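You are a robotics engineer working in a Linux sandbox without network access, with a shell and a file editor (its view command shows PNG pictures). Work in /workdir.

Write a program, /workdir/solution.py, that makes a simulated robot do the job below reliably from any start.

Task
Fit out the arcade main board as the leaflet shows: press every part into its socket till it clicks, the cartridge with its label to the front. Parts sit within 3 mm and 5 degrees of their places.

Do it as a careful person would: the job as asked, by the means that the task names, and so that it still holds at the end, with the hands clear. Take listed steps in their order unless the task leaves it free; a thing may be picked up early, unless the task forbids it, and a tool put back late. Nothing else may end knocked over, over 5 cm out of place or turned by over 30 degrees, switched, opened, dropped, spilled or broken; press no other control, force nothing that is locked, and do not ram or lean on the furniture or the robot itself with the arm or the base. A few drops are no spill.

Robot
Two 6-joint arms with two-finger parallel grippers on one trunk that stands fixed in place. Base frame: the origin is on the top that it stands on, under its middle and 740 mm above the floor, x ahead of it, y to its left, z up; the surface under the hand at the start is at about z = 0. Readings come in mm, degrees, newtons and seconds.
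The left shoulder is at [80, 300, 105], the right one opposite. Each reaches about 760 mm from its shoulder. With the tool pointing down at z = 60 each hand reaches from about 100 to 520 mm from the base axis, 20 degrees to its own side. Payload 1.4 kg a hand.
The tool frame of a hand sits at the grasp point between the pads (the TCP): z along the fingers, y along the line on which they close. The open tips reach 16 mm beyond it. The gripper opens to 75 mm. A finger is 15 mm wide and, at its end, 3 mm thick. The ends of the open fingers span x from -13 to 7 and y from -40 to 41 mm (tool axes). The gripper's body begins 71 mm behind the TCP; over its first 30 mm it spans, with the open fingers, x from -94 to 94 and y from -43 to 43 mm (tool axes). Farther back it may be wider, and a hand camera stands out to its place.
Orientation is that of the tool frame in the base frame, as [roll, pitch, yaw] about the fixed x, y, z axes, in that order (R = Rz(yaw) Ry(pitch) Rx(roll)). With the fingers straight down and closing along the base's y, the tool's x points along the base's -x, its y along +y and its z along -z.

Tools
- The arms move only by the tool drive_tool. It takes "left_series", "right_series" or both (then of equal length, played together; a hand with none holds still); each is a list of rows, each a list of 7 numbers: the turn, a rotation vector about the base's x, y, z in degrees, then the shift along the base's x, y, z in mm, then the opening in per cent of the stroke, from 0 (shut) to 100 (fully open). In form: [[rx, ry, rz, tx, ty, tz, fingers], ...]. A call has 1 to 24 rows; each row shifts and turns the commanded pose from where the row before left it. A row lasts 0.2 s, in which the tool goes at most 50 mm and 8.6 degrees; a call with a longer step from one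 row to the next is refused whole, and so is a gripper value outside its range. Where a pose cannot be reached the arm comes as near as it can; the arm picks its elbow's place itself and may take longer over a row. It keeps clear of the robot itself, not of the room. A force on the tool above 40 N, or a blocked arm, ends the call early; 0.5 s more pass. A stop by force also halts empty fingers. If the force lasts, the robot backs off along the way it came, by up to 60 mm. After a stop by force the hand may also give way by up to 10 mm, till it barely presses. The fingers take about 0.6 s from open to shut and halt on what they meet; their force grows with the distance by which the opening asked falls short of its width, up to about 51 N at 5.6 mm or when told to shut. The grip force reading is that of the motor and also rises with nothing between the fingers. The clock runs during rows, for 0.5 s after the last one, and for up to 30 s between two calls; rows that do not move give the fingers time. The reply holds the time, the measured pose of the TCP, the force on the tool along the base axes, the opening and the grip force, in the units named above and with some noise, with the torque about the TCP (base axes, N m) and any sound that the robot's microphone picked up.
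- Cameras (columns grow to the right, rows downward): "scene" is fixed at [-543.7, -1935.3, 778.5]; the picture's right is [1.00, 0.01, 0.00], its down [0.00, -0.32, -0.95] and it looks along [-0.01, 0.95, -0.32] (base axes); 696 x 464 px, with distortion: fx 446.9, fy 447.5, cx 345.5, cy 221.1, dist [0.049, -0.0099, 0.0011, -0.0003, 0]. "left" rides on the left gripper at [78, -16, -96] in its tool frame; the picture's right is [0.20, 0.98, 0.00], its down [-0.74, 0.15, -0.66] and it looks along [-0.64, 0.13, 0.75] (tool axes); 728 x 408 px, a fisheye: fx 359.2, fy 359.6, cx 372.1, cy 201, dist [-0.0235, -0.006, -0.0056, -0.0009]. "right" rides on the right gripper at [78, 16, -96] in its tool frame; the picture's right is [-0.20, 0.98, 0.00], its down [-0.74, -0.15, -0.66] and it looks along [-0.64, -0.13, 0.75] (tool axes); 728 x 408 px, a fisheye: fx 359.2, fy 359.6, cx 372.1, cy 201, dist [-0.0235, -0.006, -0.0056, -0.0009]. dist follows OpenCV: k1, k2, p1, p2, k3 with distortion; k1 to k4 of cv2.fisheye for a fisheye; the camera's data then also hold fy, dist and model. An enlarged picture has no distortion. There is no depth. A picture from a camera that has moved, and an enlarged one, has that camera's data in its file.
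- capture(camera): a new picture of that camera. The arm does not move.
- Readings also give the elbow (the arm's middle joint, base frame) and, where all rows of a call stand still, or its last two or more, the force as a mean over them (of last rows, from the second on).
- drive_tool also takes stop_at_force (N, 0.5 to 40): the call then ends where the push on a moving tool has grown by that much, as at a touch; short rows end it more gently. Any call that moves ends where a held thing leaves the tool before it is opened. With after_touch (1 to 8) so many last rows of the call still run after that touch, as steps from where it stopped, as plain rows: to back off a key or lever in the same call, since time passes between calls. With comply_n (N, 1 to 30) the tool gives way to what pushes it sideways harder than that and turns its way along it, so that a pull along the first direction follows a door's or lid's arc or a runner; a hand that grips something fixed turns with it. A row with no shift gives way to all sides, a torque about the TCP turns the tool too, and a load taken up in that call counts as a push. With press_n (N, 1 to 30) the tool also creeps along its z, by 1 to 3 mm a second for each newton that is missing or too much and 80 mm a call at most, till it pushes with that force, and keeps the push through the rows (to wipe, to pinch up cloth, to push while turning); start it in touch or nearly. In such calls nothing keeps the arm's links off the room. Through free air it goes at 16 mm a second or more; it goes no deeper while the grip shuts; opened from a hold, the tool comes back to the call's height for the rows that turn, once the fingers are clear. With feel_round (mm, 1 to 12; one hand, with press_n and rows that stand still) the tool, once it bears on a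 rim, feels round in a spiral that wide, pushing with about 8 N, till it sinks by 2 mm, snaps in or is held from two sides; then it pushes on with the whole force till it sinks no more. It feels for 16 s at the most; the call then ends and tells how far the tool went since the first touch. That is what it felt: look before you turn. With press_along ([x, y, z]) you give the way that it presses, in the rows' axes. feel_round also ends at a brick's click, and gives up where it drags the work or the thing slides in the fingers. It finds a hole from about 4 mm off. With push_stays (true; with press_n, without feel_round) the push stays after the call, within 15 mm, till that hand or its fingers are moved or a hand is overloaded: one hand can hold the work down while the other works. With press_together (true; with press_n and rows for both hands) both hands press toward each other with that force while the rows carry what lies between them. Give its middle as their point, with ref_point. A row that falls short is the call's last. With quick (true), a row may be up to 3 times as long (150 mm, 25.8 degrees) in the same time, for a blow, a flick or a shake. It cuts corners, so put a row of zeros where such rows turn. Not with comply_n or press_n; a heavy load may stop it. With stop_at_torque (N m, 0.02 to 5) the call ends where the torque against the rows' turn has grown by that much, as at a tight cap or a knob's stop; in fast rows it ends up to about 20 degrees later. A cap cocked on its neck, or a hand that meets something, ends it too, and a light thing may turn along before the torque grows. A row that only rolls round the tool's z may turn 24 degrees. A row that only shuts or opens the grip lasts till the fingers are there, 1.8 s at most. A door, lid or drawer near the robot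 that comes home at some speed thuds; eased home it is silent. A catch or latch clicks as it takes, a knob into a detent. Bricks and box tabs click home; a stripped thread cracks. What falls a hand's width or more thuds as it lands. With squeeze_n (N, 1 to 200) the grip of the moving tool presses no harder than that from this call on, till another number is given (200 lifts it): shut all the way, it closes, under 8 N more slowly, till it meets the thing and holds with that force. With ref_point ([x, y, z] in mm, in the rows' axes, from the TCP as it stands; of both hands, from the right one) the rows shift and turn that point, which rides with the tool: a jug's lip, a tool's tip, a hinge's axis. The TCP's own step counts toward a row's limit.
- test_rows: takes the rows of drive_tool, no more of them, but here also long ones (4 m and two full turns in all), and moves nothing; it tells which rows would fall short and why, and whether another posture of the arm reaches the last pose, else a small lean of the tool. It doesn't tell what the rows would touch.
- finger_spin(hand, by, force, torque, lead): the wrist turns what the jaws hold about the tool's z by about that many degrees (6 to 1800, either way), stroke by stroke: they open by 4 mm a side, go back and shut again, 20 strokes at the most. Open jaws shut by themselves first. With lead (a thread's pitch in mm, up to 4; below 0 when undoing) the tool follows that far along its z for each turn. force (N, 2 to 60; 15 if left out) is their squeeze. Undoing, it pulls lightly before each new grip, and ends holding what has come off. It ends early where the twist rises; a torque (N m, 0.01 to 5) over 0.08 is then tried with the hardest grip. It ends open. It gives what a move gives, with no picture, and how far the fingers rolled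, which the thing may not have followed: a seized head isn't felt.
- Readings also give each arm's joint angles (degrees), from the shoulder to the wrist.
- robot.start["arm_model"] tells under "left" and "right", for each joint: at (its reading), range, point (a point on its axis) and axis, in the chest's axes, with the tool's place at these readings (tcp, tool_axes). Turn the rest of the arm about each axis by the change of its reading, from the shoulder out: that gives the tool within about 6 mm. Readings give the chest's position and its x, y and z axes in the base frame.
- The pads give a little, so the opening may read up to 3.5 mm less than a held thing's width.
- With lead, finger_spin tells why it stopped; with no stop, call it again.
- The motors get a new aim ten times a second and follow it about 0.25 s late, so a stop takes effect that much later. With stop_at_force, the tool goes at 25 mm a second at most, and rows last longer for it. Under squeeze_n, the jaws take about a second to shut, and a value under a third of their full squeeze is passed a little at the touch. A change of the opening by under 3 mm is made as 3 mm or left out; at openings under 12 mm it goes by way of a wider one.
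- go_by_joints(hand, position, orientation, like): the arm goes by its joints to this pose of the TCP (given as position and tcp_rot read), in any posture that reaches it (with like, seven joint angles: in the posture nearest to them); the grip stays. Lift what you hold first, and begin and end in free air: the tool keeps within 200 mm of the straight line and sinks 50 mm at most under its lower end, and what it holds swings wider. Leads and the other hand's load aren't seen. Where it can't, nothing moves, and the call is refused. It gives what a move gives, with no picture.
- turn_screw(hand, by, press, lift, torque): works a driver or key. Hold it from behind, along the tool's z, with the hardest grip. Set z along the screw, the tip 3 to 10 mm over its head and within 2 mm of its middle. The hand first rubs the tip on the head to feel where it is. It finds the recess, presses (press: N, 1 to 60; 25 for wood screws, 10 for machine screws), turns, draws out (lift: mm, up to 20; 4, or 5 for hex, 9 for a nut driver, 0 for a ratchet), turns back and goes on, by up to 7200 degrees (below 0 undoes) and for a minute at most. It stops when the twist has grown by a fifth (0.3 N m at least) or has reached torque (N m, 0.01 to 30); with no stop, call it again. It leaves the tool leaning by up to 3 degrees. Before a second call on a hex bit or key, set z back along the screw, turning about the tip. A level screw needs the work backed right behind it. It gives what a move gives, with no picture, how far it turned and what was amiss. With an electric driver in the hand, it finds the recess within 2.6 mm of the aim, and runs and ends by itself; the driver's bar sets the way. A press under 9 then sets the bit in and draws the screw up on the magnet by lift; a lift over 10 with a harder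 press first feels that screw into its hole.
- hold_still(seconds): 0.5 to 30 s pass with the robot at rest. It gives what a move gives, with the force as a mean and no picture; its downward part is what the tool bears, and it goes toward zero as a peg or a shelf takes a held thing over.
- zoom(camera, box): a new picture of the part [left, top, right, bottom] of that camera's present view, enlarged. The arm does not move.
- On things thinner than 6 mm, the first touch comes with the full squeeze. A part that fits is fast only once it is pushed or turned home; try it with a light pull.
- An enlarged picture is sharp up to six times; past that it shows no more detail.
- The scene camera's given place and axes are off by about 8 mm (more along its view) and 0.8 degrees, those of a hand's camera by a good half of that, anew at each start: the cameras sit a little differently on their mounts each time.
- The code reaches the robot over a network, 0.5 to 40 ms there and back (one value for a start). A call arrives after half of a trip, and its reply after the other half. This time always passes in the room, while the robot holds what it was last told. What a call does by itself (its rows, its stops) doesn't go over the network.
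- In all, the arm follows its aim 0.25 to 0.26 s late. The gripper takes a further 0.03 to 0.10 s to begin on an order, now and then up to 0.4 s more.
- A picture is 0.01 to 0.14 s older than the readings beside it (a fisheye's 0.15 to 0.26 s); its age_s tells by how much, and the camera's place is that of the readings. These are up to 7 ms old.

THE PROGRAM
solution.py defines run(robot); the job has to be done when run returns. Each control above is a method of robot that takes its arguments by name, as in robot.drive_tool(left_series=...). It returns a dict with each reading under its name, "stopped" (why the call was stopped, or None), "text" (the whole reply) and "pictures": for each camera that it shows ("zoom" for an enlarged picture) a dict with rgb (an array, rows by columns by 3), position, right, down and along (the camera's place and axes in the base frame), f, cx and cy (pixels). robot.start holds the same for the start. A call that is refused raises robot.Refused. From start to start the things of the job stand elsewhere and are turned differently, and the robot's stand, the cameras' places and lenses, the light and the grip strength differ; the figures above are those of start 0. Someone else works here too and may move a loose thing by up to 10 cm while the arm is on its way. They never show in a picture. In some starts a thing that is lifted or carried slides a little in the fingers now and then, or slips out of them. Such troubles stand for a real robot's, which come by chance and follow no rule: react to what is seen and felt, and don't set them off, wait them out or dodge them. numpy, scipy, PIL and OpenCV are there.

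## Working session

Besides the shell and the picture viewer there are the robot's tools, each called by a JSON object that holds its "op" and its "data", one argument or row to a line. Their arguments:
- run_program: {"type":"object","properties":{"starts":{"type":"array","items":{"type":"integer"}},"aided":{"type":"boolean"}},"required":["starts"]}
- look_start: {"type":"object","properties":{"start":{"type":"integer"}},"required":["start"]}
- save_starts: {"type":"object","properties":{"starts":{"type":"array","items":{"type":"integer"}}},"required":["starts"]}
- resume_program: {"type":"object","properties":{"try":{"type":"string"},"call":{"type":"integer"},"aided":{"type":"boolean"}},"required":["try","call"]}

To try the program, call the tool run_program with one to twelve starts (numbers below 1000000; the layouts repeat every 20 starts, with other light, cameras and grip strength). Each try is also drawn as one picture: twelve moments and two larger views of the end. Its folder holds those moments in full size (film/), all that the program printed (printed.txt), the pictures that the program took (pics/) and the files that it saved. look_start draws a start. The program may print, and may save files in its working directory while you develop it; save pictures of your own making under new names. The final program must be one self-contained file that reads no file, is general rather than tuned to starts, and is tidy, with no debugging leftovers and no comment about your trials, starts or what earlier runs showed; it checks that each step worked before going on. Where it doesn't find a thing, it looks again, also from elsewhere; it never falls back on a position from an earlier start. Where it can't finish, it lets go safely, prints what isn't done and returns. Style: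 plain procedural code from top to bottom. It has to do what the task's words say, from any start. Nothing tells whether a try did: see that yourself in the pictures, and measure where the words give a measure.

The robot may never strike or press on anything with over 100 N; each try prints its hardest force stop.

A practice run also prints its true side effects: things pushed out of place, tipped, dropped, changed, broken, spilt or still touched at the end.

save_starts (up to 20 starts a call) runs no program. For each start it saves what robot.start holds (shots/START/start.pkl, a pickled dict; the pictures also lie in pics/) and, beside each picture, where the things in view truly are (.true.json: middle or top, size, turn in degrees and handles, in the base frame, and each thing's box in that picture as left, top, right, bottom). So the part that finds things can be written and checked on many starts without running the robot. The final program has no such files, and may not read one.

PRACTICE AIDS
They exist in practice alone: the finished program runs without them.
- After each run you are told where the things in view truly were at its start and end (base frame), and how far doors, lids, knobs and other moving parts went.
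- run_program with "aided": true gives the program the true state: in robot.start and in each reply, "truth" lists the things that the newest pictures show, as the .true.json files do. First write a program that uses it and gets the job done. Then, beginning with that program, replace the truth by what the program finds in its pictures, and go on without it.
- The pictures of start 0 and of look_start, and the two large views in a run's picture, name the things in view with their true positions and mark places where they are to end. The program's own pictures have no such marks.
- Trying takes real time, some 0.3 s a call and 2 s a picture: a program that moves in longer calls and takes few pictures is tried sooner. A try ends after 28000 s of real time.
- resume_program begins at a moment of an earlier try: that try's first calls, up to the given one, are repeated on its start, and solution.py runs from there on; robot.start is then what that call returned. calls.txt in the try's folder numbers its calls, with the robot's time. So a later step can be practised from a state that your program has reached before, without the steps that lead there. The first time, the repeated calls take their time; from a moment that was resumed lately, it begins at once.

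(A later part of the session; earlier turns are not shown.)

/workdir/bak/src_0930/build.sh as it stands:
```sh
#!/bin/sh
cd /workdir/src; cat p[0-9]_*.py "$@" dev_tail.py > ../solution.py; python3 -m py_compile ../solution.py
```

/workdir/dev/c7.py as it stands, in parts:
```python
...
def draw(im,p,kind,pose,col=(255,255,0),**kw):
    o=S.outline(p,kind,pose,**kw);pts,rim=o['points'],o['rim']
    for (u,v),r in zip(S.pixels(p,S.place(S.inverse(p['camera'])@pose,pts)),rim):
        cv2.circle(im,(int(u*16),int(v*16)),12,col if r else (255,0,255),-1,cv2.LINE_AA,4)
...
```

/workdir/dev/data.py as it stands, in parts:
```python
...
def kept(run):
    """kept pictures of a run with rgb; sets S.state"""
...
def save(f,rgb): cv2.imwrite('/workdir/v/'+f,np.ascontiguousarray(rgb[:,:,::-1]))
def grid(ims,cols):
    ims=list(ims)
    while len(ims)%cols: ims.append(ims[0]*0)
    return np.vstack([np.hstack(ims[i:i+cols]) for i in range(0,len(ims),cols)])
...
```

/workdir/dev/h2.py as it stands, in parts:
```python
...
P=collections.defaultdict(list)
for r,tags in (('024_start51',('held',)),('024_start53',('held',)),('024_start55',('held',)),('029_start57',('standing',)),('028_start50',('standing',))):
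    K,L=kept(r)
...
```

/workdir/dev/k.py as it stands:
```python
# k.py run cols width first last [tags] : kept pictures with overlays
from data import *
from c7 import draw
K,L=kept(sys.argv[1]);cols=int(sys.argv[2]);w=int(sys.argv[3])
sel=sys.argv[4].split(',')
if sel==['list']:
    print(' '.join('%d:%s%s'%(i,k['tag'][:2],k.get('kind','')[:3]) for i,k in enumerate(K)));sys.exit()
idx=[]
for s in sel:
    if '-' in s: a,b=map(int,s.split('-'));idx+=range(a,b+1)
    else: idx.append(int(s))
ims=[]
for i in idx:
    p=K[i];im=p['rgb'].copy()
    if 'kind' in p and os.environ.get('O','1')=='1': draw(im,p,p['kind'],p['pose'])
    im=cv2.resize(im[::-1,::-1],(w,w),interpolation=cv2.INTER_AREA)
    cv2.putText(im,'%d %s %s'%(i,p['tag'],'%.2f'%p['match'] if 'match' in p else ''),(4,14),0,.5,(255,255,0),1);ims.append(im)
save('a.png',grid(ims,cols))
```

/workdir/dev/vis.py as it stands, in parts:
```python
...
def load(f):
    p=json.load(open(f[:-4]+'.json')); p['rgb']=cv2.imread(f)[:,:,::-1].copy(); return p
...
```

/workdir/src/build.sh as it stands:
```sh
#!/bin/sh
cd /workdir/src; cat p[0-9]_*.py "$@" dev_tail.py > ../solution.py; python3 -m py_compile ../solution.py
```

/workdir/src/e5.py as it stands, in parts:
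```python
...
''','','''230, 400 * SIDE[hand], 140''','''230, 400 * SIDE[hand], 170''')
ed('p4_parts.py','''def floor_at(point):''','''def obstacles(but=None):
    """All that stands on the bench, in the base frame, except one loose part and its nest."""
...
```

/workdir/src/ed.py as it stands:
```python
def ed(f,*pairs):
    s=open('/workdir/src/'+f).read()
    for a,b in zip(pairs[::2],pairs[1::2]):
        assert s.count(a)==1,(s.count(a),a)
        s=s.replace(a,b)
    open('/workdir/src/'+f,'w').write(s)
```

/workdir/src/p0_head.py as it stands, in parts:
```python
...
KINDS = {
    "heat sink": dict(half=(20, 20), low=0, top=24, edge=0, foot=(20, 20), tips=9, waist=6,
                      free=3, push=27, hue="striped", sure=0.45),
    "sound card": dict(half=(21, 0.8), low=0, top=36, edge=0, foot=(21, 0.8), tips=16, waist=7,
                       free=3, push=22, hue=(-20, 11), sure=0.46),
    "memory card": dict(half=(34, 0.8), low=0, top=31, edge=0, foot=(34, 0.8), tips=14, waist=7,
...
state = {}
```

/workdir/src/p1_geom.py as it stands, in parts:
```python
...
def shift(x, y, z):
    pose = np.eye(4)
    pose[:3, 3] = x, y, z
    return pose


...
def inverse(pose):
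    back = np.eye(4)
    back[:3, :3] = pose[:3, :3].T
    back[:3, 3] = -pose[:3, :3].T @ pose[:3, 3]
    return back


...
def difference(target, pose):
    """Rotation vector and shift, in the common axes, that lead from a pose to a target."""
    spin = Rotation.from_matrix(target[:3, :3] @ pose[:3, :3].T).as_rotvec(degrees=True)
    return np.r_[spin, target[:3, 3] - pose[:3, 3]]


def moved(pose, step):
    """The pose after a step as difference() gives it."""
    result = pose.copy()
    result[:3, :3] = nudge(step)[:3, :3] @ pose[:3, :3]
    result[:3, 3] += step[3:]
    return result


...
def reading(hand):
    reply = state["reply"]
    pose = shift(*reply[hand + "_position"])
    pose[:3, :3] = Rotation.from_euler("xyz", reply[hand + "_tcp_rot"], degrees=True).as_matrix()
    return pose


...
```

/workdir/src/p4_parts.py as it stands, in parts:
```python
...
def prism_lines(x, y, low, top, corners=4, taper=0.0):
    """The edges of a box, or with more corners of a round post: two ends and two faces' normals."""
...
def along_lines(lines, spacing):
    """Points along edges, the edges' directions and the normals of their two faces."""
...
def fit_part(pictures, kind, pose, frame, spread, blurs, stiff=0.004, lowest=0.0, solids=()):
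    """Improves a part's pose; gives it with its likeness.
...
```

{"op": "run_program", "data": {
  "starts": [59,60,61,62,63,64,70,72]
}}

```text
start 59: the program ran to its end; ended at 1095 s after 578 calls; force stops 0; side effects: none; picture: runs/030_start59/film.png
truly, at the start (base frame, mm): arcade main board middle [333.0, -34.0, 16.0], turned 21.0 degrees; volume knob middle [420.0, -343.0, 14.0], turned -90.0 degrees; large heat sink middle [335.0, 188.0, 17.0], turned -90.0 degrees; memory card middle [446.0, 265.0, 21.0], turned -90.0 degrees; memory card middle [390.0, 266.0, 21.0], turned -90.0 degrees; sound card middle [330.0, 272.0, 23.0], turned -90.0 degrees; blue relay middle [310.0, -247.0, 20.0], turned -90.0 degrees; blue relay middle [310.0, -295.0, 20.0], turned -90.0 degrees; blue relay middle [310.0, -343.0, 20.0], turned -90.0 degrees; red fuse middle [343.0, -278.0, 16.0], turned 145.0 degrees; orange fuse middle [358.0, -247.0, 16.0], turned -90.0 degrees; terminal plug middle [386.0, -310.0, 17.0], turned -178.0 degrees; terminal plug middle [387.0, -275.0, 17.0], turned 67.0 degrees; wireless dongle middle [358.0, -343.0, 23.0], turned -90.0 degrees; game cartridge middle [424.0, 185.0, 36.0], turned -90.0 degrees; component tray middle [370.0, -295.0, 7.0], turned -90.0 degrees
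truly, at the end (base frame, mm): arcade main board middle [252.0, 2.0, 16.0], turned 17.0 degrees; volume knob middle [356.0, -28.0, 32.0], turned -161.0 degrees; large heat sink middle [244.0, -3.0, 28.0], turned -162.0 degrees; memory card middle [169.0, 8.0, 32.0], turned -163.0 degrees; memory card middle [159.0, 38.0, 32.0], turned -162.0 degrees; sound card middle [171.0, -32.0, 34.0], turned -162.0 degrees; blue relay middle [175.0, -78.0, 31.0], turned -163.0 degrees; blue relay middle [209.0, -68.0, 30.0], turned -163.0 degrees; blue relay middle [244.0, -57.0, 31.0], turned -162.0 degrees; red fuse middle [280.0, -48.0, 26.0], turned -163.0 degrees; orange fuse middle [313.0, -37.0, 26.0], turned -163.0 degrees; terminal plug middle [340.0, 44.0, 28.0], turned -163.0 degrees; terminal plug middle [327.0, 85.0, 28.0], turned 17.0 degrees; wireless dongle middle [352.0, 7.0, 33.0], turned -163.0 degrees; game cartridge middle [258.0, 65.0, 47.0], turned 18.0 degrees; yellow t-shirt middle [349.0, 467.0, 32.0], its own corners (two of the hem, then the upper outer ends) [[345.0, 546.0, 1.0], [353.0, 474.0, 1.0], [251.0, 418.0, 1.0], [426.0, 522.0, 1.0]], the middle of its top edge [327.0, 383.0, 5.0], 20% lying open
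All parts have clicked home.
pecks K2:0/6- K2:1/22 K3:0/6- K3:1/22 5 A:0/6- 5 A:1/22 10 A:0/6- 10 A:1/22 | slips 1 stops 0 calls 578 pics 187

start 60: the program ran to its end; ended at 1132 s after 615 calls; force stops 0; side effects: none; picture: runs/030_start60/film.png
truly, at the start (base frame, mm): arcade main board middle [408.0, -53.0, 16.0], turned -89.0 degrees; volume knob middle [420.0, -393.0, 14.0], turned -90.0 degrees; large heat sink middle [325.0, 143.0, 17.0], turned -90.0 degrees; memory card middle [436.0, 221.0, 21.0], turned -90.0 degrees; memory card middle [380.0, 221.0, 21.0], turned -90.0 degrees; sound card middle [320.0, 227.0, 23.0], turned -90.0 degrees; blue relay middle [310.0, -297.0, 20.0], turned -90.0 degrees; blue relay middle [310.0, -345.0, 20.0], turned -90.0 degrees; blue relay middle [310.0, -393.0, 20.0], turned -90.0 degrees; red fuse middle [358.0, -345.0, 16.0], turned -90.0 degrees; orange fuse middle [358.0, -297.0, 16.0], turned -90.0 degrees; terminal plug middle [420.0, -297.0, 17.0], turned -90.0 degrees; terminal plug middle [420.0, -345.0, 17.0], turned -90.0 degrees; wireless dongle middle [358.0, -393.0, 23.0], turned -90.0 degrees; game cartridge middle [415.0, 140.0, 36.0], turned -90.0 degrees; component tray middle [370.0, -345.0, 7.0], turned -90.0 degrees
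truly, at the end (base frame, mm): arcade main board middle [408.0, -50.0, 16.0], turned -89.0 degrees; volume knob middle [350.0, -142.0, 32.0], turned -89.0 degrees; large heat sink middle [404.0, -40.0, 28.0], turned -89.0 degrees; memory card middle [468.0, 29.0, 32.0], turned -89.0 degrees; memory card middle [436.0, 28.0, 32.0], turned -89.0 degrees; sound card middle [398.0, 37.0, 34.0], turned -89.0 degrees; blue relay middle [353.0, -26.0, 30.0], turned -89.0 degrees; blue relay middle [352.0, 10.0, 31.0], turned -89.0 degrees; blue relay middle [351.0, 46.0, 30.0], turned -89.0 degrees; red fuse middle [352.0, -64.0, 26.0], turned -89.0 degrees; orange fuse middle [353.0, -98.0, 26.0], turned -89.0 degrees; terminal plug middle [424.0, -146.0, 27.0], turned -89.0 degrees; terminal plug middle [466.0, -145.0, 27.0], turned -89.0 degrees; wireless dongle middle [384.0, -147.0, 33.0], turned -88.0 degrees; game cartridge middle [466.0, -73.0, 47.0], turned -89.0 degrees; yellow t-shirt middle [349.0, 417.0, 32.0], its own corners (two of the hem, then the upper outer ends) [[345.0, 496.0, 1.0], [353.0, 424.0, 1.0], [251.0, 368.0, 1.0], [426.0, 472.0, 1.0]], the middle of its top edge [327.0, 333.0, 5.0], 20% lying open
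All parts have clicked home.
pecks RAM 2:0/6- RAM 2:1/22- RAM 2:2/22- RAM 2:3/22- RAM 2:4/17 | slips 4 stops 0 calls 615 pics 200

start 61: the program ran to its end; ended at 1039 s after 523 calls; force stops 0; side effects: none; picture: runs/030_start61/film.png
truly, at the start (base frame, mm): arcade main board middle [371.0, -35.0, 16.0], turned 104.0 degrees; volume knob middle [395.0, -341.0, 14.0], turned -112.0 degrees; large heat sink middle [334.0, 185.0, 17.0], turned -93.0 degrees; memory card middle [449.0, 256.0, 21.0], turned -93.0 degrees; memory card middle [393.0, 260.0, 21.0], turned -93.0 degrees; sound card middle [334.0, 269.0, 23.0], turned -93.0 degrees; blue relay middle [310.0, -247.0, 20.0], turned -88.0 degrees; blue relay middle [312.0, -295.0, 20.0], turned -88.0 degrees; blue relay middle [314.0, -343.0, 20.0], turned -88.0 degrees; red fuse middle [391.0, -266.0, 16.0], turned -12.0 degrees; orange fuse middle [358.0, -246.0, 16.0], turned -88.0 degrees; terminal plug middle [420.0, -244.0, 17.0], turned -88.0 degrees; terminal plug middle [422.0, -292.0, 17.0], turned -88.0 degrees; wireless dongle middle [362.0, -342.0, 23.0], turned -88.0 degrees; game cartridge middle [423.0, 177.0, 36.0], turned -93.0 degrees; component tray middle [372.0, -293.0, 7.0], turned -88.0 degrees
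truly, at the end (base frame, mm): arcade main board middle [369.0, -30.0, 16.0], turned 103.0 degrees; volume knob middle [407.0, 71.0, 32.0], turned 171.0 degrees; large heat sink middle [374.0, -39.0, 28.0], turned -77.0 degrees; memory card middle [357.0, -112.0, 32.0], turned -77.0 degrees; memory card middle [326.0, -120.0, 32.0], turned -77.0 degrees; sound card middle [396.0, -114.0, 34.0], turned -77.0 degrees; blue relay middle [427.0, -43.0, 30.0], turned -77.0 degrees; blue relay middle [444.0, -113.0, 30.0], turned -77.0 degrees; blue relay middle [435.0, -78.0, 30.0], turned -77.0 degrees; red fuse middle [421.0, -6.0, 26.0], turned -77.0 degrees; orange fuse middle [413.0, 28.0, 26.0], turned -77.0 degrees; terminal plug middle [293.0, 51.0, 27.0], turned -77.0 degrees; terminal plug middle [334.0, 61.0, 27.0], turned -77.0 degrees; wireless dongle middle [373.0, 70.0, 33.0], turned -77.0 degrees; game cartridge middle [307.0, -19.0, 47.0], turned 103.0 degrees; yellow t-shirt middle [349.0, 467.0, 32.0], its own corners (two of the hem, then the upper outer ends) [[345.0, 546.0, 1.0], [353.0, 474.0, 1.0], [251.0, 418.0, 1.0], [426.0, 522.0, 1.0]], the middle of its top edge [327.0, 383.0, 5.0], 20% lying open
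All parts have clicked home.
pecks  | slips 2 stops 0 calls 523 pics 164

start 62: the program ran to its end; ended at 932 s after 483 calls; force stops 1, the hardest at 40 N; side effects: none; picture: runs/030_start62/film.png
truly, at the start (base frame, mm): arcade main board middle [253.0, 24.0, 16.0], turned -72.0 degrees; volume knob middle [320.0, -293.0, 14.0], turned -90.0 degrees; large heat sink middle [223.0, 239.0, 17.0], turned -89.0 degrees; memory card middle [333.0, 319.0, 21.0], turned -89.0 degrees; memory card middle [277.0, 318.0, 21.0], turned -89.0 degrees; sound card middle [217.0, 323.0, 23.0], turned -89.0 degrees; blue relay middle [236.0, -250.0, 20.0], turned -63.0 degrees; blue relay middle [210.0, -293.0, 20.0], turned -90.0 degrees; red fuse middle [275.0, -262.0, 16.0], turned 137.0 degrees; orange fuse middle [258.0, -197.0, 16.0], turned -90.0 degrees; terminal plug middle [291.0, -191.0, 17.0], turned 28.0 degrees; terminal plug middle [320.0, -245.0, 17.0], turned -90.0 degrees; wireless dongle middle [258.0, -293.0, 23.0], turned -90.0 degrees; game cartridge middle [313.0, 237.0, 36.0], turned -89.0 degrees; card tray middle [268.0, 282.0, 7.0], turned -89.0 degrees; component tray middle [270.0, -245.0, 7.0], turned -90.0 degrees
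truly, at the end (base frame, mm): arcade main board middle [170.0, 21.0, 16.0], turned -67.0 degrees; volume knob middle [151.0, -85.0, 32.0], turned -63.0 degrees; large heat sink middle [164.0, 29.0, 28.0], turned -66.0 degrees; memory card middle [196.0, 118.0, 32.0], turned -67.0 degrees; memory card middle [167.0, 105.0, 32.0], turned -67.0 degrees; sound card middle [128.0, 99.0, 34.0], turned -67.0 degrees; blue relay middle [96.0, 57.0, 31.0], turned -66.0 degrees; blue relay middle [82.0, 90.0, 30.0], turned -66.0 degrees; blue relay middle [110.0, 24.0, 31.0], turned -67.0 degrees; red fuse middle [124.0, -12.0, 26.0], turned -67.0 degrees; orange fuse middle [137.0, -43.0, 26.0], turned -68.0 degrees; terminal plug middle [221.0, -61.0, 27.0], turned 113.0 degrees; terminal plug middle [260.0, -45.0, 27.0], turned -67.0 degrees; wireless dongle middle [184.0, -77.0, 33.0], turned -67.0 degrees; game cartridge middle [233.0, 22.0, 47.0], turned -66.0 degrees; yellow t-shirt middle [249.0, 517.0, 32.0], its own corners (two of the hem, then the upper outer ends) [[245.0, 596.0, 1.0], [253.0, 524.0, 1.0], [151.0, 468.0, 1.0], [326.0, 572.0, 1.0]], the middle of its top edge [227.0, 433.0, 5.0], 20% lying open
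All parts have clicked home.
pecks K1:0/6- K1:1/17 5 A:0/6- 5 A:1/22 | slips 4 stops 3 calls 483 pics 163

start 63: the program ran to its end; ended at 1024 s after 522 calls; force stops 0; side effects: none; picture: runs/030_start63/film.png
truly, at the start (base frame, mm): arcade main board middle [227.0, -15.0, 16.0], turned -168.0 degrees; volume knob middle [320.0, -293.0, 14.0], turned -90.0 degrees; large heat sink middle [224.0, 237.0, 17.0], turned -95.0 degrees; memory card middle [341.0, 306.0, 21.0], turned -95.0 degrees; memory card middle [285.0, 310.0, 21.0], turned -95.0 degrees; sound card middle [226.0, 321.0, 23.0], turned -95.0 degrees; blue relay middle [210.0, -293.0, 20.0], turned -90.0 degrees; red fuse middle [292.0, -201.0, 16.0], turned -86.0 degrees; orange fuse middle [258.0, -197.0, 16.0], turned -90.0 degrees; terminal plug middle [320.0, -197.0, 17.0], turned -90.0 degrees; terminal plug middle [320.0, -245.0, 17.0], turned -90.0 degrees; wireless dongle middle [258.0, -293.0, 23.0], turned -90.0 degrees; game cartridge middle [313.0, 227.0, 36.0], turned -95.0 degrees; card tray middle [272.0, 275.0, 7.0], turned -95.0 degrees; component tray middle [270.0, -245.0, 7.0], turned -90.0 degrees; mug middle [540.0, -530.0, 48.0], turned -50.0 degrees
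truly, at the end (base frame, mm): arcade main board middle [233.0, -15.0, 16.0], turned -168.0 degrees; volume knob middle [132.0, 25.0, 32.0], turned 12.0 degrees; large heat sink middle [242.0, -10.0, 28.0], turned -168.0 degrees; memory card middle [315.0, -29.0, 32.0], turned -168.0 degrees; memory card middle [322.0, -60.0, 32.0], turned -168.0 degrees; sound card middle [317.0, 10.0, 34.0], turned -168.0 degrees; blue relay middle [247.0, 43.0, 31.0], turned -168.0 degrees; blue relay middle [318.0, 57.0, 30.0], turned -168.0 degrees; blue relay middle [282.0, 50.0, 30.0], turned -169.0 degrees; red fuse middle [210.0, 37.0, 26.0], turned -168.0 degrees; orange fuse middle [176.0, 30.0, 26.0], turned -168.0 degrees; terminal plug middle [142.0, -49.0, 27.0], turned -169.0 degrees; terminal plug middle [150.0, -90.0, 27.0], turned -168.0 degrees; wireless dongle middle [134.0, -10.0, 33.0], turned -169.0 degrees; game cartridge middle [221.0, -77.0, 47.0], turned -168.0 degrees; yellow t-shirt middle [249.0, 517.0, 32.0], its own corners (two of the hem, then the upper outer ends) [[245.0, 596.0, 1.0], [253.0, 524.0, 1.0], [151.0, 468.0, 1.0], [326.0, 572.0, 1.0]], the middle of its top edge [227.0, 433.0, 5.0], 20% lying open
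All parts have clicked home.
pecks  | slips 0 stops 0 calls 522 pics 170

start 64: the program ran to its end; ended at 205 s after 68 calls; force stops 0; side effects: none; picture: runs/030_start64/film.png
truly, at the start (base frame, mm): arcade main board middle [300.0, -153.0, 16.0], turned -178.0 degrees; volume knob middle [356.0, -452.0, 14.0], turned 45.0 degrees; large heat sink middle [311.0, 83.0, 17.0], turned 165.0 degrees; memory card middle [387.0, 166.0, 21.0], turned -97.0 degrees; memory card middle [331.0, 173.0, 21.0], turned -97.0 degrees; sound card middle [273.0, 186.0, 23.0], turned -97.0 degrees; blue relay middle [280.0, -351.0, 20.0], turned 37.0 degrees; blue relay middle [260.0, -395.0, 20.0], turned -90.0 degrees; blue relay middle [260.0, -443.0, 20.0], turned -90.0 degrees; red fuse middle [345.0, -398.0, 16.0], turned -98.0 degrees; orange fuse middle [321.0, -351.0, 16.0], turned -123.0 degrees; terminal plug middle [370.0, -347.0, 17.0], turned -90.0 degrees; terminal plug middle [370.0, -395.0, 17.0], turned -90.0 degrees; wireless dongle middle [308.0, -443.0, 23.0], turned -90.0 degrees; game cartridge middle [356.0, 88.0, 36.0], turned -97.0 degrees; yellow t-shirt middle [299.0, 367.0, 32.0], its own corners (two of the hem, then the upper outer ends) [[295.0, 446.0, 1.0], [303.0, 374.0, 1.0], [201.0, 318.0, 1.0], [376.0, 422.0, 1.0]], the middle of its top edge [277.0, 283.0, 5.0], 20% lying open
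truly, at the end (base frame, mm): arcade main board middle [300.0, -153.0, 16.0], turned -178.0 degrees; volume knob middle [356.0, -452.0, 14.0], turned 45.0 degrees; large heat sink middle [311.0, 83.0, 17.0], turned 165.0 degrees; memory card middle [387.0, 166.0, 21.0], turned -97.0 degrees; memory card middle [331.0, 173.0, 21.0], turned -97.0 degrees; sound card middle [273.0, 186.0, 23.0], turned -97.0 degrees; blue relay middle [280.0, -351.0, 20.0], turned 37.0 degrees; blue relay middle [260.0, -395.0, 20.0], turned -90.0 degrees; blue relay middle [260.0, -443.0, 20.0], turned -90.0 degrees; red fuse middle [345.0, -398.0, 16.0], turned -98.0 degrees; orange fuse middle [321.0, -351.0, 16.0], turned -123.0 degrees; terminal plug middle [370.0, -347.0, 17.0], turned -90.0 degrees; terminal plug middle [370.0, -395.0, 17.0], turned -90.0 degrees; wireless dongle middle [308.0, -443.0, 23.0], turned -90.0 degrees; game cartridge middle [356.0, 88.0, 36.0], turned -97.0 degrees; yellow t-shirt middle [299.0, 367.0, 32.0], its own corners (two of the hem, then the upper outer ends) [[295.0, 446.0, 1.0], [303.0, 374.0, 1.0], [201.0, 318.0, 1.0], [376.0, 422.0, 1.0]], the middle of its top edge [277.0, 283.0, 5.0], 20% lying open
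Traceback (most recent call last):
  File "solution.py", line 2161, in run
    if get_bearings():
       ~~~~~~~~~~~~^^
  File "solution.py", line 2080, in get_bearings
    return all(survey(side) for side in reversed(SIDE))
  File "solution.py", line 2080, in <genexpr>
    return all(survey(side) for side in reversed(SIDE))
               ~~~~~~^^^^^^
  File "solution.py", line 1398, in survey
    note_parts(pictures, kind, tiles, fits)
    ~~~~~~~~~~^^^^^^^^^^^^^^^^^^^^^^^^^^^^^
  File "solution.py", line 1373, in note_parts
    turned = pose if nest is not None else foot_first(pictures, kind, pose, leans)
                                           ~~~~~~~~~~^^^^^^^^^^^^^^^^^^^^^^^^^^^^^
  File "solution.py", line 1190, in foot_first
    signs = np.mean([foot_signs(picture, kind, trial) for picture in pictures])
                     ~~~~~~~~~~^^^^^^^^^^^^^^^^^^^^^^
  File "solution.py", line 1163, in foot_signs
    points, along, first, second = foot_edges(kind)
                                   ~~~~~~~~~~^^^^^^
  File "solution.py", line 983, in foot_edges
    lines = [line for line in prism_lines(x, y, KINDS[kind]["sole"], low) if line[3][2] < 1]
                                                ~~~~~~~~~~~^^^^^^^^
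KeyError: 'sole'
Broke off: KeyError('sole')
Not done: heat sink in CPU, sound card in SOUND, memory card in RAM 2, memory card in RAM 1, cartridge in GAME, dongle in USB, plug in KEYS, plug in STICK, relay in K1, relay in K2, relay in K3, knob in VOL, orange fuse in 5 A, red fuse in 10 A
pecks  | slips 0 stops 0 calls 68 pics 28

start 70: the program ran to its end; ended at 1192 s after 576 calls; force stops 0; side effects: none; picture: runs/030_start70/film.png
truly, at the start (base frame, mm): arcade main board middle [255.0, -25.0, 16.0], turned -76.0 degrees; volume knob middle [320.0, -343.0, 14.0], turned -90.0 degrees; large heat sink middle [225.0, 193.0, 17.0], turned -90.0 degrees; memory card middle [336.0, 271.0, 21.0], turned -90.0 degrees; memory card middle [280.0, 271.0, 21.0], turned -90.0 degrees; sound card middle [220.0, 277.0, 23.0], turned -90.0 degrees; blue relay middle [210.0, -295.0, 20.0], turned -90.0 degrees; blue relay middle [210.0, -343.0, 20.0], turned -90.0 degrees; red fuse middle [280.0, -291.0, 16.0], turned 37.0 degrees; orange fuse middle [280.0, -244.0, 8.0], turned 135.0 degrees; terminal plug middle [304.0, -248.0, 17.0], turned -107.0 degrees; terminal plug middle [320.0, -295.0, 17.0], turned -90.0 degrees; wireless dongle middle [258.0, -343.0, 23.0], turned -90.0 degrees; game cartridge middle [315.0, 190.0, 36.0], turned -90.0 degrees; component tray middle [270.0, -295.0, 7.0], turned -90.0 degrees; card tray middle [270.0, 235.0, 7.0], turned -90.0 degrees
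truly, at the end (base frame, mm): arcade main board middle [185.0, -43.0, 16.0], turned -76.0 degrees; volume knob middle [150.0, -145.0, 32.0], turned -76.0 degrees; large heat sink middle [180.0, -34.0, 28.0], turned -75.0 degrees; memory card middle [195.0, 40.0, 32.0], turned -76.0 degrees; memory card middle [226.0, 48.0, 32.0], turned -76.0 degrees; sound card middle [156.0, 41.0, 34.0], turned -76.0 degrees; blue relay middle [109.0, 39.0, 31.0], turned -76.0 degrees; blue relay middle [127.0, -31.0, 30.0], turned -75.0 degrees; blue relay middle [118.0, 4.0, 30.0], turned -76.0 degrees; red fuse middle [134.0, -68.0, 26.0], turned 104.0 degrees; orange fuse middle [142.0, -101.0, 26.0], turned 104.0 degrees; terminal plug middle [223.0, -132.0, 27.0], turned -75.0 degrees; terminal plug middle [263.0, -122.0, 27.0], turned -76.0 degrees; wireless dongle middle [184.0, -142.0, 33.0], turned -76.0 degrees; game cartridge middle [247.0, -51.0, 47.0], turned -76.0 degrees; yellow t-shirt middle [249.0, 467.0, 32.0], its own corners (two of the hem, then the upper outer ends) [[245.0, 546.0, 1.0], [253.0, 474.0, 1.0], [151.0, 418.0, 1.0], [326.0, 522.0, 1.0]], the middle of its top edge [227.0, 383.0, 5.0], 20% lying open
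All parts have clicked home.
pecks KEYS:0/6- KEYS:1/22 STICK:0/6- STICK:1/22 K2:0/6- K2:1/22 10 A:0/6- 10 A:1/22 | slips 0 stops 3 calls 576 pics 197

start 72: the program ran to its end; ended at 889 s after 459 calls; force stops 0; side effects: none; picture: runs/030_start72/film.png
truly, at the start (base frame, mm): arcade main board middle [240.0, 17.0, 16.0], turned -94.0 degrees; volume knob middle [320.0, -293.0, 14.0], turned -90.0 degrees; large heat sink middle [225.0, 243.0, 17.0], turned -90.0 degrees; memory card middle [336.0, 321.0, 21.0], turned -90.0 degrees; memory card middle [280.0, 321.0, 21.0], turned -90.0 degrees; sound card middle [220.0, 327.0, 23.0], turned -90.0 degrees; blue relay middle [242.0, -252.0, 20.0], turned -98.0 degrees; blue relay middle [210.0, -293.0, 20.0], turned -90.0 degrees; red fuse middle [286.0, -215.0, 16.0], turned 80.0 degrees; orange fuse middle [258.0, -197.0, 16.0], turned -90.0 degrees; terminal plug middle [320.0, -197.0, 17.0], turned -90.0 degrees; terminal plug middle [320.0, -245.0, 17.0], turned -90.0 degrees; wireless dongle middle [258.0, -293.0, 23.0], turned -90.0 degrees; game cartridge middle [315.0, 240.0, 36.0], turned -90.0 degrees; card tray middle [270.0, 285.0, 7.0], turned -90.0 degrees; component tray middle [270.0, -245.0, 7.0], turned -90.0 degrees
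truly, at the end (base frame, mm): arcade main board middle [240.0, 17.0, 16.0], turned -94.0 degrees; volume knob middle [174.0, -69.0, 32.0], turned 86.0 degrees; large heat sink middle [237.0, 27.0, 28.0], turned -94.0 degrees; memory card middle [307.0, 90.0, 32.0], turned -94.0 degrees; memory card middle [275.0, 92.0, 32.0], turned -94.0 degrees; sound card middle [238.0, 105.0, 34.0], turned -94.0 degrees; blue relay middle [193.0, 118.0, 30.0], turned -94.0 degrees; blue relay middle [190.0, 82.0, 30.0], turned -94.0 degrees; blue relay middle [188.0, 46.0, 30.0], turned -94.0 degrees; red fuse middle [183.0, 9.0, 26.0], turned 86.0 degrees; orange fuse middle [181.0, -25.0, 26.0], turned -94.0 degrees; terminal plug middle [247.0, -80.0, 27.0], turned -94.0 degrees; terminal plug middle [289.0, -83.0, 27.0], turned -94.0 degrees; wireless dongle middle [207.0, -77.0, 33.0], turned -94.0 degrees; game cartridge middle [296.0, -11.0, 47.0], turned -94.0 degrees; yellow t-shirt middle [249.0, 517.0, 32.0], its own corners (two of the hem, then the upper outer ends) [[245.0, 596.0, 1.0], [253.0, 524.0, 1.0], [151.0, 468.0, 1.0], [326.0, 572.0, 1.0]], the middle of its top edge [227.0, 433.0, 5.0], 20% lying open
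All parts have clicked home.
pecks  | slips 0 stops 0 calls 459 pics 157
```

```bash
cd /workdir/src; python3 - <<'EOF'
from ed import ed
ed('p4_parts.py','''prism_lines(x, y, KINDS[kind]["sole"], low) if line[3][2] < 1]''','''prism_lines(x, y, KINDS[kind].get("sole", 0), low) if line[3][2] < 1]''')
EOF
./build.sh; cd ../runs; for s in 62 70; do grep -n -B9 -A6 "DRIVE" 030_start$s/debug.txt | grep -v "way \|fits" | sed -e 's/  */ /g' | cut -c1-330 | head -48; echo ======; done; grep -h "SLIDE\|RETURN" 030_start{59,62,70}/debug.txt
```

```text
296- rest [0.8 0.2 7. ] attempt 0 
297- [92] held
298- held 0.66 [-0. 0.1 0. 0. -0. 0. ] 0.57 [ 0. 2.4 0. 0.6 -0. 0.2] 16.8
299- [93] board
300- hover [-0.4 0.2 0.8]
301- down [0.9 1.1 6.7] [-1.2, 5.3, 3.1]
302- push 6 [0.8 0.3 5.2] of 7.0 [-0.2, -3.7, 3.6]
303- push 12 [0.7 0.4 2.7] of 7.0 [-0.7, 0.0, 12.7]
304- heard: snap
305: DRIVE ["right hand out of reach, approached as far as the arm can: row 3 (row 3: the arm would meet the robot's body; short by 5.0 mm and 1.0 degrees)", "right joints allow a turn about the tool's z of: [150.0, -70.0]", 'heard: snap']
306: DRIVE ["right hand out of reach, approached as far as the arm can: row 1 (row 1: the arm would meet the robot's body; short by 5.0 mm and 1.0 degrees)", "right joints allow a turn about the tool's z of: [150.0, -70.0]"]
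307- rest [ 1. 0.1 -1.8] attempt 1 CLICK
308: DRIVE ["right joints allow a turn about the tool's z of: [150.0, -80.0]", 'stops so far: 1, the hardest at 40 N', 'stopped in row 1 (right hand): the force on the tool passed its limit at 40 N (the readings are from after the stop); the commanded pose is now the measured one']
309-K2 1 ('K2', 'right', 2, 0) call 326
310- [94] standing
311- standing 0.77 [ 0. -0.1 -0.2 -1. -0.9 -0.1] z 4.9
312- [95] standing
313- standing 0.71 [ 0. -0.1 -0.2 -0.4 -0.4 -0.1] z 4.8
314- [96] standing
======
1-left vias [22, 0, 17, 28] tips True rms 0.7
2: DRIVE ["right hand out of reach, approached as far as the arm can: row 21 (row 21: the arm would meet the robot's body; short by 3.0 mm and 3.0 degrees)", "right joints allow a turn about the tool's z of: [0.0, -90.0]"]
3-right vias [47, 32, 37, 41, 28] tips True rms 0.8
4-tray 0.89 [ 273. -291.5] -88
5- [0] tray
6- [1] tray
7- [2] tray
8- tray by 5 [ 4.3 -0.4] -0.1
--
512- hover [-1.1 0.5 -0.8]
513- [173] board
514- hover [ 0.2 -0.4 0.3]
515- down [ 0.4 -0.5 6.7] [-0.1, 1.6, 2.9]
516- push 6 [ 0.1 -1.3 6. ] of 7.0 [0.0, 0.6, 4.5]
517- push 12 [-0.2 -1.9 3.8] of 7.0 [-1.0, -3.3, 8.8]
518- heard: snap
519- push 17 [-0.4 -2.2 -0.4] of 7.0 [-0.8, -0.8, 13.8]
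520- rest [-0.1 -1.3 0.3] attempt 1 CLICK
521: DRIVE ['right hand out of reach, approached as far as the arm can: row 16 (row 16: joint 4 at its end (1 is at the shoulder); short by 4.0 mm and 1.0 degrees)', "right joints allow a turn about the tool's z of: [40.0, -50.0]"]
522: DRIVE ['right hand out of reach, approached as far as the arm can: row 1 (row 1: joint 4 at its end (1 is at the shoulder); short by 4.0 mm and 1.0 degrees)', "right joints allow a turn about the tool's z of: [40.0, -50.0]"]
======
SLIDE [246.  11.] [250. -80.] [249. -76.] 17
RETURN [245.   6.] [245.  -0.] 17 [ -1. -11.]
```

```bash
cd /workdir/runs; awk '/^RAM 2/{on=1} /^RAM 1/{on=0} on' 030_start60/debug.txt | grep -v "push 1\|\] board" | sed -e 's/  */ /g' -e 's/\[ /[/g' | awk '/^ \[[0-9]+\] /{n=$1;next} {print n,substr($0,1,110);n=""}'
```

```text
 RAM 2 0 ('RAM 2', 'left', 0, 0) call 153
[32]  standing 0.65 [0. 0. -0.1 -0.8 -2.6 -0. ] z 5.0
[33]  standing 0.58 [0. 0. 0.1 -0.3 -0.3 -0. ] z 5.0
[34]  standing 0.62 [-0. -0. 0. 0.2 0.5 -0. ] z 5.0
  miss [-1.7 0.2 0.6]
  lifted [-0.1 0. -0. -0.5 0.3 0.1] [0.6, -1.0, -0.6]
[35]  held 0.58 [0.1 -0.1 -0.1 0. -0.7 -0. ] 0.63 [0.2 -0.5 0.1 0.3 0.5 6.2] 3.1
[37]  held 0.62 [-0. -0. -0. -0. -0. -0.] 0.62 [-0. -0.1 -0. -0. -0. -0.1] 3.1
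[39]  held 0.56 [-0. -0. -0. 0. 0.1 -0. ] 0.64 [-0.1 -1. 0.2 0.1 1.3 5.6] 3.1
  hover [0.7 1. -0.8]
  hover [0.3 -0.1 1. ]
  down [0. 0. 6.7] [0.1, -0.9, 2.6]
  push 6 [-2.1 -0.6 5.2] of 6.0 [1.3, -3.0, 6.2]
[43]  rest [-3. 0.1 5.7] attempt 0 
[44]  held 0.62 [0.1 0.1 0. -0. -0.1 0. ] 0.68 [0.3 0.8 0.2 0.9 1. 5.9] 3.1
  hover [-0.9 0.4 -1.2]
  hover [0.6 -1.4 0.3]
  hover [-0.5 0.3 1. ]
  down [-0.6 0.2 5.9] [-0.1, -0.4, 0.3]
  push 6 [-4.5 -0.9 4.8] of 6.0 [0.5, 0.0, 4.9]
  push 22 [-3.2 -1.9 1.2] of 6.0 [-0.2, 0.8, 23.6]
[49]  rest [-3.3 -1.1 3.5] attempt 1 
[50]  held 0.50 [0.1 0.3 0.3 0. 0.3 0. ] 0.68 [-0.3 3.3 0.2 1.5 1.4 4.6] SLIP 3.1
  hover [0.9 -1.5 0.2]
  hover [-0.3 0.4 1.4]
  down [0.7 0.1 2. ] [0.3, -0.2, 0.9]
  push 6 [-5.4 1.1 -0.6] of 6.0 [0.4, -4.0, 7.1]
  push 22 [-4.3 -0.1 -3.6] of 6.0 [0.2, -1.3, 21.6]
[54]  rest [-4.5 0.5 -1.5] attempt 2 
[55]  held 0.62 [-0.1 0.4 0.1 -0.4 0.2 -0. ] 0.73 [0.2 4.2 -0. 1.8 -0.4 -0.7] SLIP 3.1
  hover [-0.6 -0.6 0.1]
  down [0.2 0.7 3.3] [0.4, -1.2, 1.6]
  push 6 [-5.1 -0.9 2.1] of 6.0 [0.0, 1.3, 4.6]
  push 22 [-4.9 -0.8 -1.1] of 6.0 [-0.5, 0.1, 22.3]
[58]  rest [-5.9 0.4 0.7] attempt 3 
[59]  held 0.60 [0.1 0.5 0.1 -0.4 0.1 -0.1] 0.76 [-0. 4.6 -0.1 1.6 -0.1 -0.8] SLIP 3.1
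  hover [0.3 -0.3 1.3]
  down [-0.5 0.2 1.5] [-0.8, 1.3, 0.3]
  push 6 [-0. -1.2 0.3] of 6.0 [-0.4, 1.3, 5.7]
  heard: snap
  rest [0.9 -0.4 -0.4] attempt 4 CLICK
```

```bash
cd /workdir/dev; cat > r1.py <<'EOF'
from data import *
L=pickle.load(open(f'/workdir/runs/{sys.argv[1]}/log.pkl','rb'));h=sys.argv[2]
S.state['reply']=L['start'];C=S.reading(h);hot=-9
rows=[]
for i,(n,kw,r) in enumerate(L['log']):
    if n!='drive_tool' or h+'_series' not in kw: continue
    for row in kw[h+'_series']: C=S.moved(C,np.array(row[:6]))
    S.state['reply']=r;d=S.difference(C,S.reading(h))
    t=[l for l in r['text'].splitlines() if 'out of reach' in l or 'stopped' in l]
    rows.append((i,len(kw[h+'_series']),d,t,r[h+'_contact_force']))
    if r['stopped']: C=S.reading(h)
hot=[k for k,x in enumerate(rows) if x[3]]
for k,x in enumerate(rows):
    if any(-2<=k-j<=5 for j in hot): print(x[0],x[1],x[2].round(1),x[4],[t[50:170] for t in x[3]])
EOF
python3 r1.py 030_start70 right; python3 r1.py 030_start62 right
```

```text
23 21 [ 0.1 -0.1 -0.1  0.3 -0.7  0.3] [0.0, -1.0, -0.6] []
25 16 [ 0.1  0.1 -0.1  0.5  0.3  0. ] [-0.4, -0.4, 0.1] []
27 24 [  1.7  -1.8   1.1   1.9  -3.3 -28.9] [0.6, 1.1, 1.4] ["arm can: row 21 (row 21: the arm would meet the robot's body; short by 3.0 mm and 3.0 degrees)"]
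28 21 [  2.3   0.7   0.7   0.3  -2.4 -28.4] [-0.4, -0.4, -0.3] []
30 16 [  2.1   0.    1.5  -0.1  -3.7 -28.1] [-0.3, -0.4, -0.2] []
32 19 [  1.4  -1.6   0.7   1.1  -3.5 -28.8] [1.0, 1.6, 0.7] []
34 24 [ -1.   -2.    1.2   0.7  -4.3 -28.9] [0.7, -0.7, -0.7] []
36 16 [ -0.3  -2.2   1.3   1.2  -3.6 -28.2] [0.2, 0.9, 0.2] []
571 7 [  0.9  -0.7   1.3   0.3  -2.9 -25.6] [-0.5, 0.1, -0.3] []
573 24 [ -0.7  -1.3   0.7  -1.2  -5.  -25.5] [1.1, 1.6, -1.1] []
574 24 [ -0.8   1.    0.4  -1.7  -4.4 -24.8] [-0.8, -1.0, -1.9] ['arm can: row 16 (row 16: joint 4 at its end (1 is at the shoulder); short by 4.0 mm and 1.0 degrees)']
575 10 [ -0.1   1.8   0.1  -4.9  -5.6 -22.9] [1.8, -1.5, 0.6] ['arm can: row 1 (row 1: joint 4 at its end (1 is at the shoulder); short by 4.0 mm and 1.0 degrees)']
320 19 [ -1.1   0.3  -0.   -0.6  -1.1 -12.5] [-0.2, -3.7, 3.6] []
321 7 [ -3.1   0.7  -0.1  -2.1  -4.5 -29.7] [-0.7, 0.0, 12.7] []
322 6 [ -4.5   1.   -0.1  -3.1  -7.3 -40.9] [0.0, 0.9, 15.7] ["arm can: row 3 (row 3: the arm would meet the robot's body; short by 5.0 mm and 1.0 degrees)"]
323 4 [ -4.6   1.   -0.1  -3.1  -7.7 -43.6] [-0.2, -1.1, 15.3] ["arm can: row 1 (row 1: the arm would meet the robot's body; short by 5.0 mm and 1.0 degrees)"]
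324 3 [ -2.9   0.9  -0.2  -2.9  -7.1 -32.1] [-0.2, 1.2, 3.0] ['ol passed its limit at 40 N (the readings are from after the stop); the commanded pose is now the measured one']
325 7 [ 0.4 -0.4  0.1  0.5  1.3  4.4] [0.2, 0.0, -1.4] []
326 2 [ 0.6 -0.2 -0.1  1.7  0.7  6.3] [-0.3, 1.1, -1.3] []
327 24 [-0.  -0.4 -0.2  1.  -0.4  1.8] [2.0, 1.4, 1.6] []
329 11 [-0.1 -0.2  0.2  0.3  0.   1.9] [0.5, 0.0, 0.8] []
331 10 [-0.1 -0.4  0.2  0.4  0.6  1.8] [-0.5, -0.6, -0.1] []
```

```bash
cd /workdir/dev; python3 k.py 030_start60 4 390 34,35,37,39,43,44,49,50
```

```text
(no output)
```

View /workdir/v/a.png

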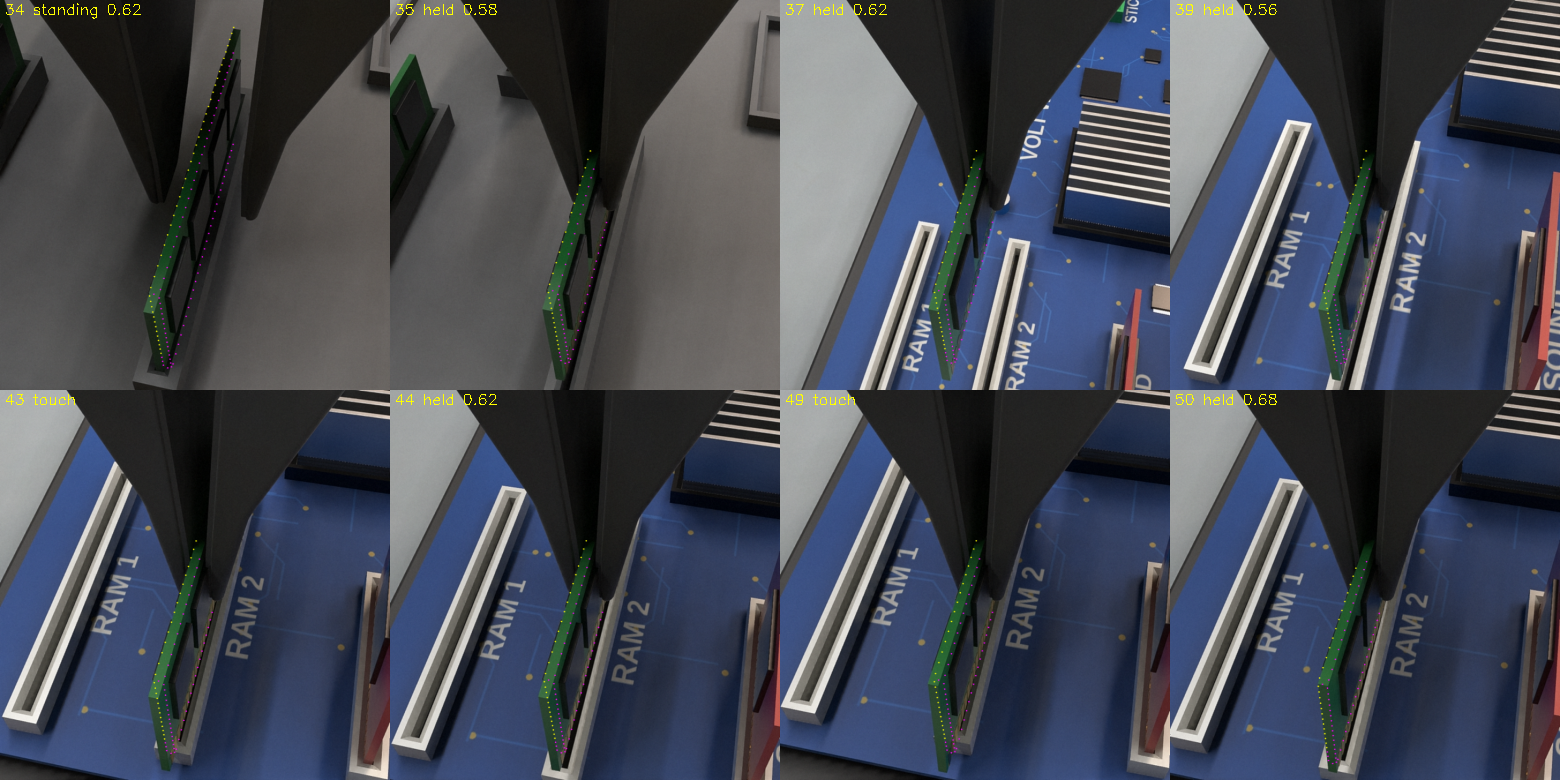

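```bash
cd /workdir/runs; for d in 023* 024* 030*; do awk -v d=$d '/^[A-Z0-9][A-Z0-9 ]* [0-9]+ \(/{s=$1} /SLIP/{print d,s,$0}' $d/debug.txt; done | sed -e 's/  */ /g' -e 's/\[ /[/g' | sed -e 's/held \([0-9.]*\) \[[^]]*\]/\1/' | cut -c1-90 | head -60
```

```text
023_start45 0.23 0.66 [-0. -1.1 -0. -0.1 0.7 10.5] SLIP 12.9
023_start45 0.41 0.77 [-0. 3.8 0. 1.1 0.4 -0.9] SLIP 18.9
023_start49 0.66 0.75 [-0. -1.4 0. -0.9 0.8 0.8] SLIP 16.8
023_start49 0.69 0.79 [0.1 -1.2 -0. -0.9 0.7 0.8] SLIP 17.0
023_start49 0.53 0.62 [-0. 4.1 0. 1.3 0.8 0.9] SLIP 5.3
023_start50 0.51 0.61 [0.2 -0.4 0.1 -0.6 0.7 1.2] SLIP 13.2
023_start50 0.71 0.80 [0. -1.6 0.1 -0.9 0.8 0.7] SLIP 17.0
024_start52 0.47 0.58 [-0. -2. -0. -0.6 -0. 1.4] SLIP 16.8
024_start55 0.53 0.61 [0. 4.7 0. 1.3 0.2 0.1] SLIP 5.5
024_start56 0.54 0.65 [-0.1 6.9 0. 1.9 0.8 0.7] SLIP 5.3
024_start57 0.52 0.65 [0. -1.5 0. -0.3 0.9 -2.3] SLIP 18.8
024_start58 0.54 0.63 [-0.1 -0.4 -0. 0.1 0.3 5.1] SLIP 3.1
024_start58 0.52 0.60 [0.1 2.1 -0. 0.4 -0.1 1.1] SLIP 17.1
030_start59 K1 0.63 0.75 [0. -1.4 0.1 -0.9 0.8 1.1] SLIP 16.9
030_start60 RAM 0.50 0.68 [-0.3 3.3 0.2 1.5 1.4 4.6] SLIP 3.1
030_start60 RAM 0.62 0.73 [0.2 4.2 -0. 1.8 -0.4 -0.7] SLIP 3.1
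030_start60 RAM 0.60 0.76 [-0. 4.6 -0.1 1.6 -0.1 -0.8] SLIP 3.1
030_start60 VOL 0.55 0.65 [0. -1.1 0. -0.1 0.8 -1.7] SLIP 19.0
030_start61 VOL 0.60 0.69 [-0. 5.3 0. 0.7 0.1 -0.4] SLIP 18.6
030_start61 10 0.40 0.63 [-0.1 5.7 0.2 1.7 0.3 -0.4] SLIP 18.9
030_start62 CPU 0.44 0.63 [0. -2.7 -0.1 -0.8 -0.2 1.6] SLIP 39.1
030_start62 RAM 0.58 0.78 [0.1 -1.7 0. -0.3 0.2 4.1] SLIP 3.0
030_start62 K2 0.61 0.71 [-0.1 -1.3 0.1 -0.7 1.1 0.6] SLIP 17.2
030_start62 K3 0.62 0.74 [0. -1.5 0. -0.9 0.9 0.9] SLIP 17.0
```

```bash
cd /workdir/dev; cat > h3.py <<'EOF'
# cards held: corner weight
from data import *
from c7 import draw
base=S.part_edges
def edges(kind,spacing,W):
    m=S.KINDS[kind];lines=S.prism_lines(*m['half'],0,m['top'])
    lines+=W*[l for l in lines if np.linalg.norm(l[0]-l[1])<2]
    return S.along_lines(lines,spacing)
ims=[]
K,L=kept('030_start60');P=[K[i] for i in (35,37,39,44)]
for r in ('024_start51','024_start54','030_start63','030_start72'):
    K,L=kept(r);P+=[k for k in K if k['tag']=='held' and 'card' in k['kind']][1::3]
for p in P:
    s=''
    for W in (0,4,10):
        S.state.pop('edges',None);S.part_edges=lambda k,sp:edges(k,sp,W)
        k=p['kind'];pads=p['tool']@S.shift(0,0,10);pose=p['pose']
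        b=S.fit_part([p],k,pose,pads,(0.15,0.3,0.15,0.25,0.3,0.05),(0.4,0.2))
        c=S.fit_part([p],k,pose,pads,(0.15,5,0.15,0.3,0.3,2.5),(1,.6,0.4,0.2))
        s+=' | %.2f %.2f %s'%(b[1],c[1],S.difference(S.inverse(pads)@c[0],S.inverse(pads)@pose)[[1,3,5]].round(1))
    print(k[:3],s)
    if len(ims)<8: im=p['rgb'].copy();draw(im,p,k,c[0]);ims.append(cv2.resize(im[::-1,::-1],(450,450),interpolation=cv2.INTER_AREA))
save('a.png',grid(ims,4))
EOF
python3 h3.py
```

```text
mem  | 0.58 0.66 [-0.4  0.9  4.9] | 0.55 0.65 [-0.6  0.8  4.9] | 0.51 0.64 [-0.9  0.7  4.7]
mem  | 0.62 0.62 [-0.1 -0.  -0.1] | 0.59 0.58 [-0.2 -0.1 -0.1] | 0.55 0.54 [-1.3 -0.4  0. ]
mem  | 0.58 0.65 [-0.8  0.6  4.8] | 0.55 0.61 [0.5 1.  5.3] | 0.51 0.60 [2.5 1.9 5.8]
mem  | 0.62 0.71 [0.5 1.3 4.9] | 0.58 0.74 [1.6 1.8 5.8] | 0.52 0.76 [1.7 1.9 5.9]
sou  | 0.77 0.77 [ 0. -0.  0.] | 0.76 0.76 [-0.  -0.   0.1] | 0.75 0.75 [-0.   0.   0.1]
mem  | 0.74 0.74 [0.1 0.  0.1] | 0.75 0.75 [0.2 0.  0.2] | 0.76 0.76 [0.2 0.  0.3]
mem  | 0.77 0.77 [-0.1  0.  -0.2] | 0.77 0.77 [-0.  0.  0.] | 0.77 0.77 [-0.  0.  0.]
sou  | 0.79 0.78 [-0.1 -0.  -0. ] | 0.78 0.78 [-0.1 -0.   0. ] | 0.77 0.77 [-0.1 -0.   0.1]
mem  | 0.74 0.74 [-0.1 -0.  -0.1] | 0.75 0.75 [-0.  0.  0.] | 0.76 0.75 [-0.   0.   0.1]
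mem  | 0.75 0.75 [-0.3 -0.1  0. ] | 0.75 0.75 [-0.6 -0.2  0.1] | 0.76 0.76 [-0.6 -0.2  0.1]
sou  | 0.78 0.78 [-0.1 -0.  -0.1] | 0.76 0.76 [-0.2 -0.  -0.1] | 0.73 0.73 [-0.2 -0.1  0. ]
mem  | 0.79 0.79 [-0.2  0.  -0.4] | 0.78 0.78 [-0.2 -0.  -0.1] | 0.77 0.77 [-0.2 -0.  -0.1]
mem  | 0.73 0.73 [ 0.1  0.1 -0.2] | 0.73 0.73 [ 0.1  0.1 -0.1] | 0.72 0.72 [ 0.1  0.1 -0. ]
sou  | 0.80 0.80 [ 0.2  0.1 -0.1] | 0.79 0.79 [ 0.2  0.2 -0. ] | 0.78 0.78 [0.2 0.2 0.1]
mem  | 0.75 0.75 [ 0.1  0.1 -0.1] | 0.75 0.75 [0.3 0.2 0. ] | 0.75 0.75 [0.3 0.2 0.1]
mem  | 0.79 0.80 [ 0.1  0.2 -0.3] | 0.79 0.79 [ 0.2  0.3 -0.2] | 0.78 0.79 [ 0.2  0.3 -0.2]
```

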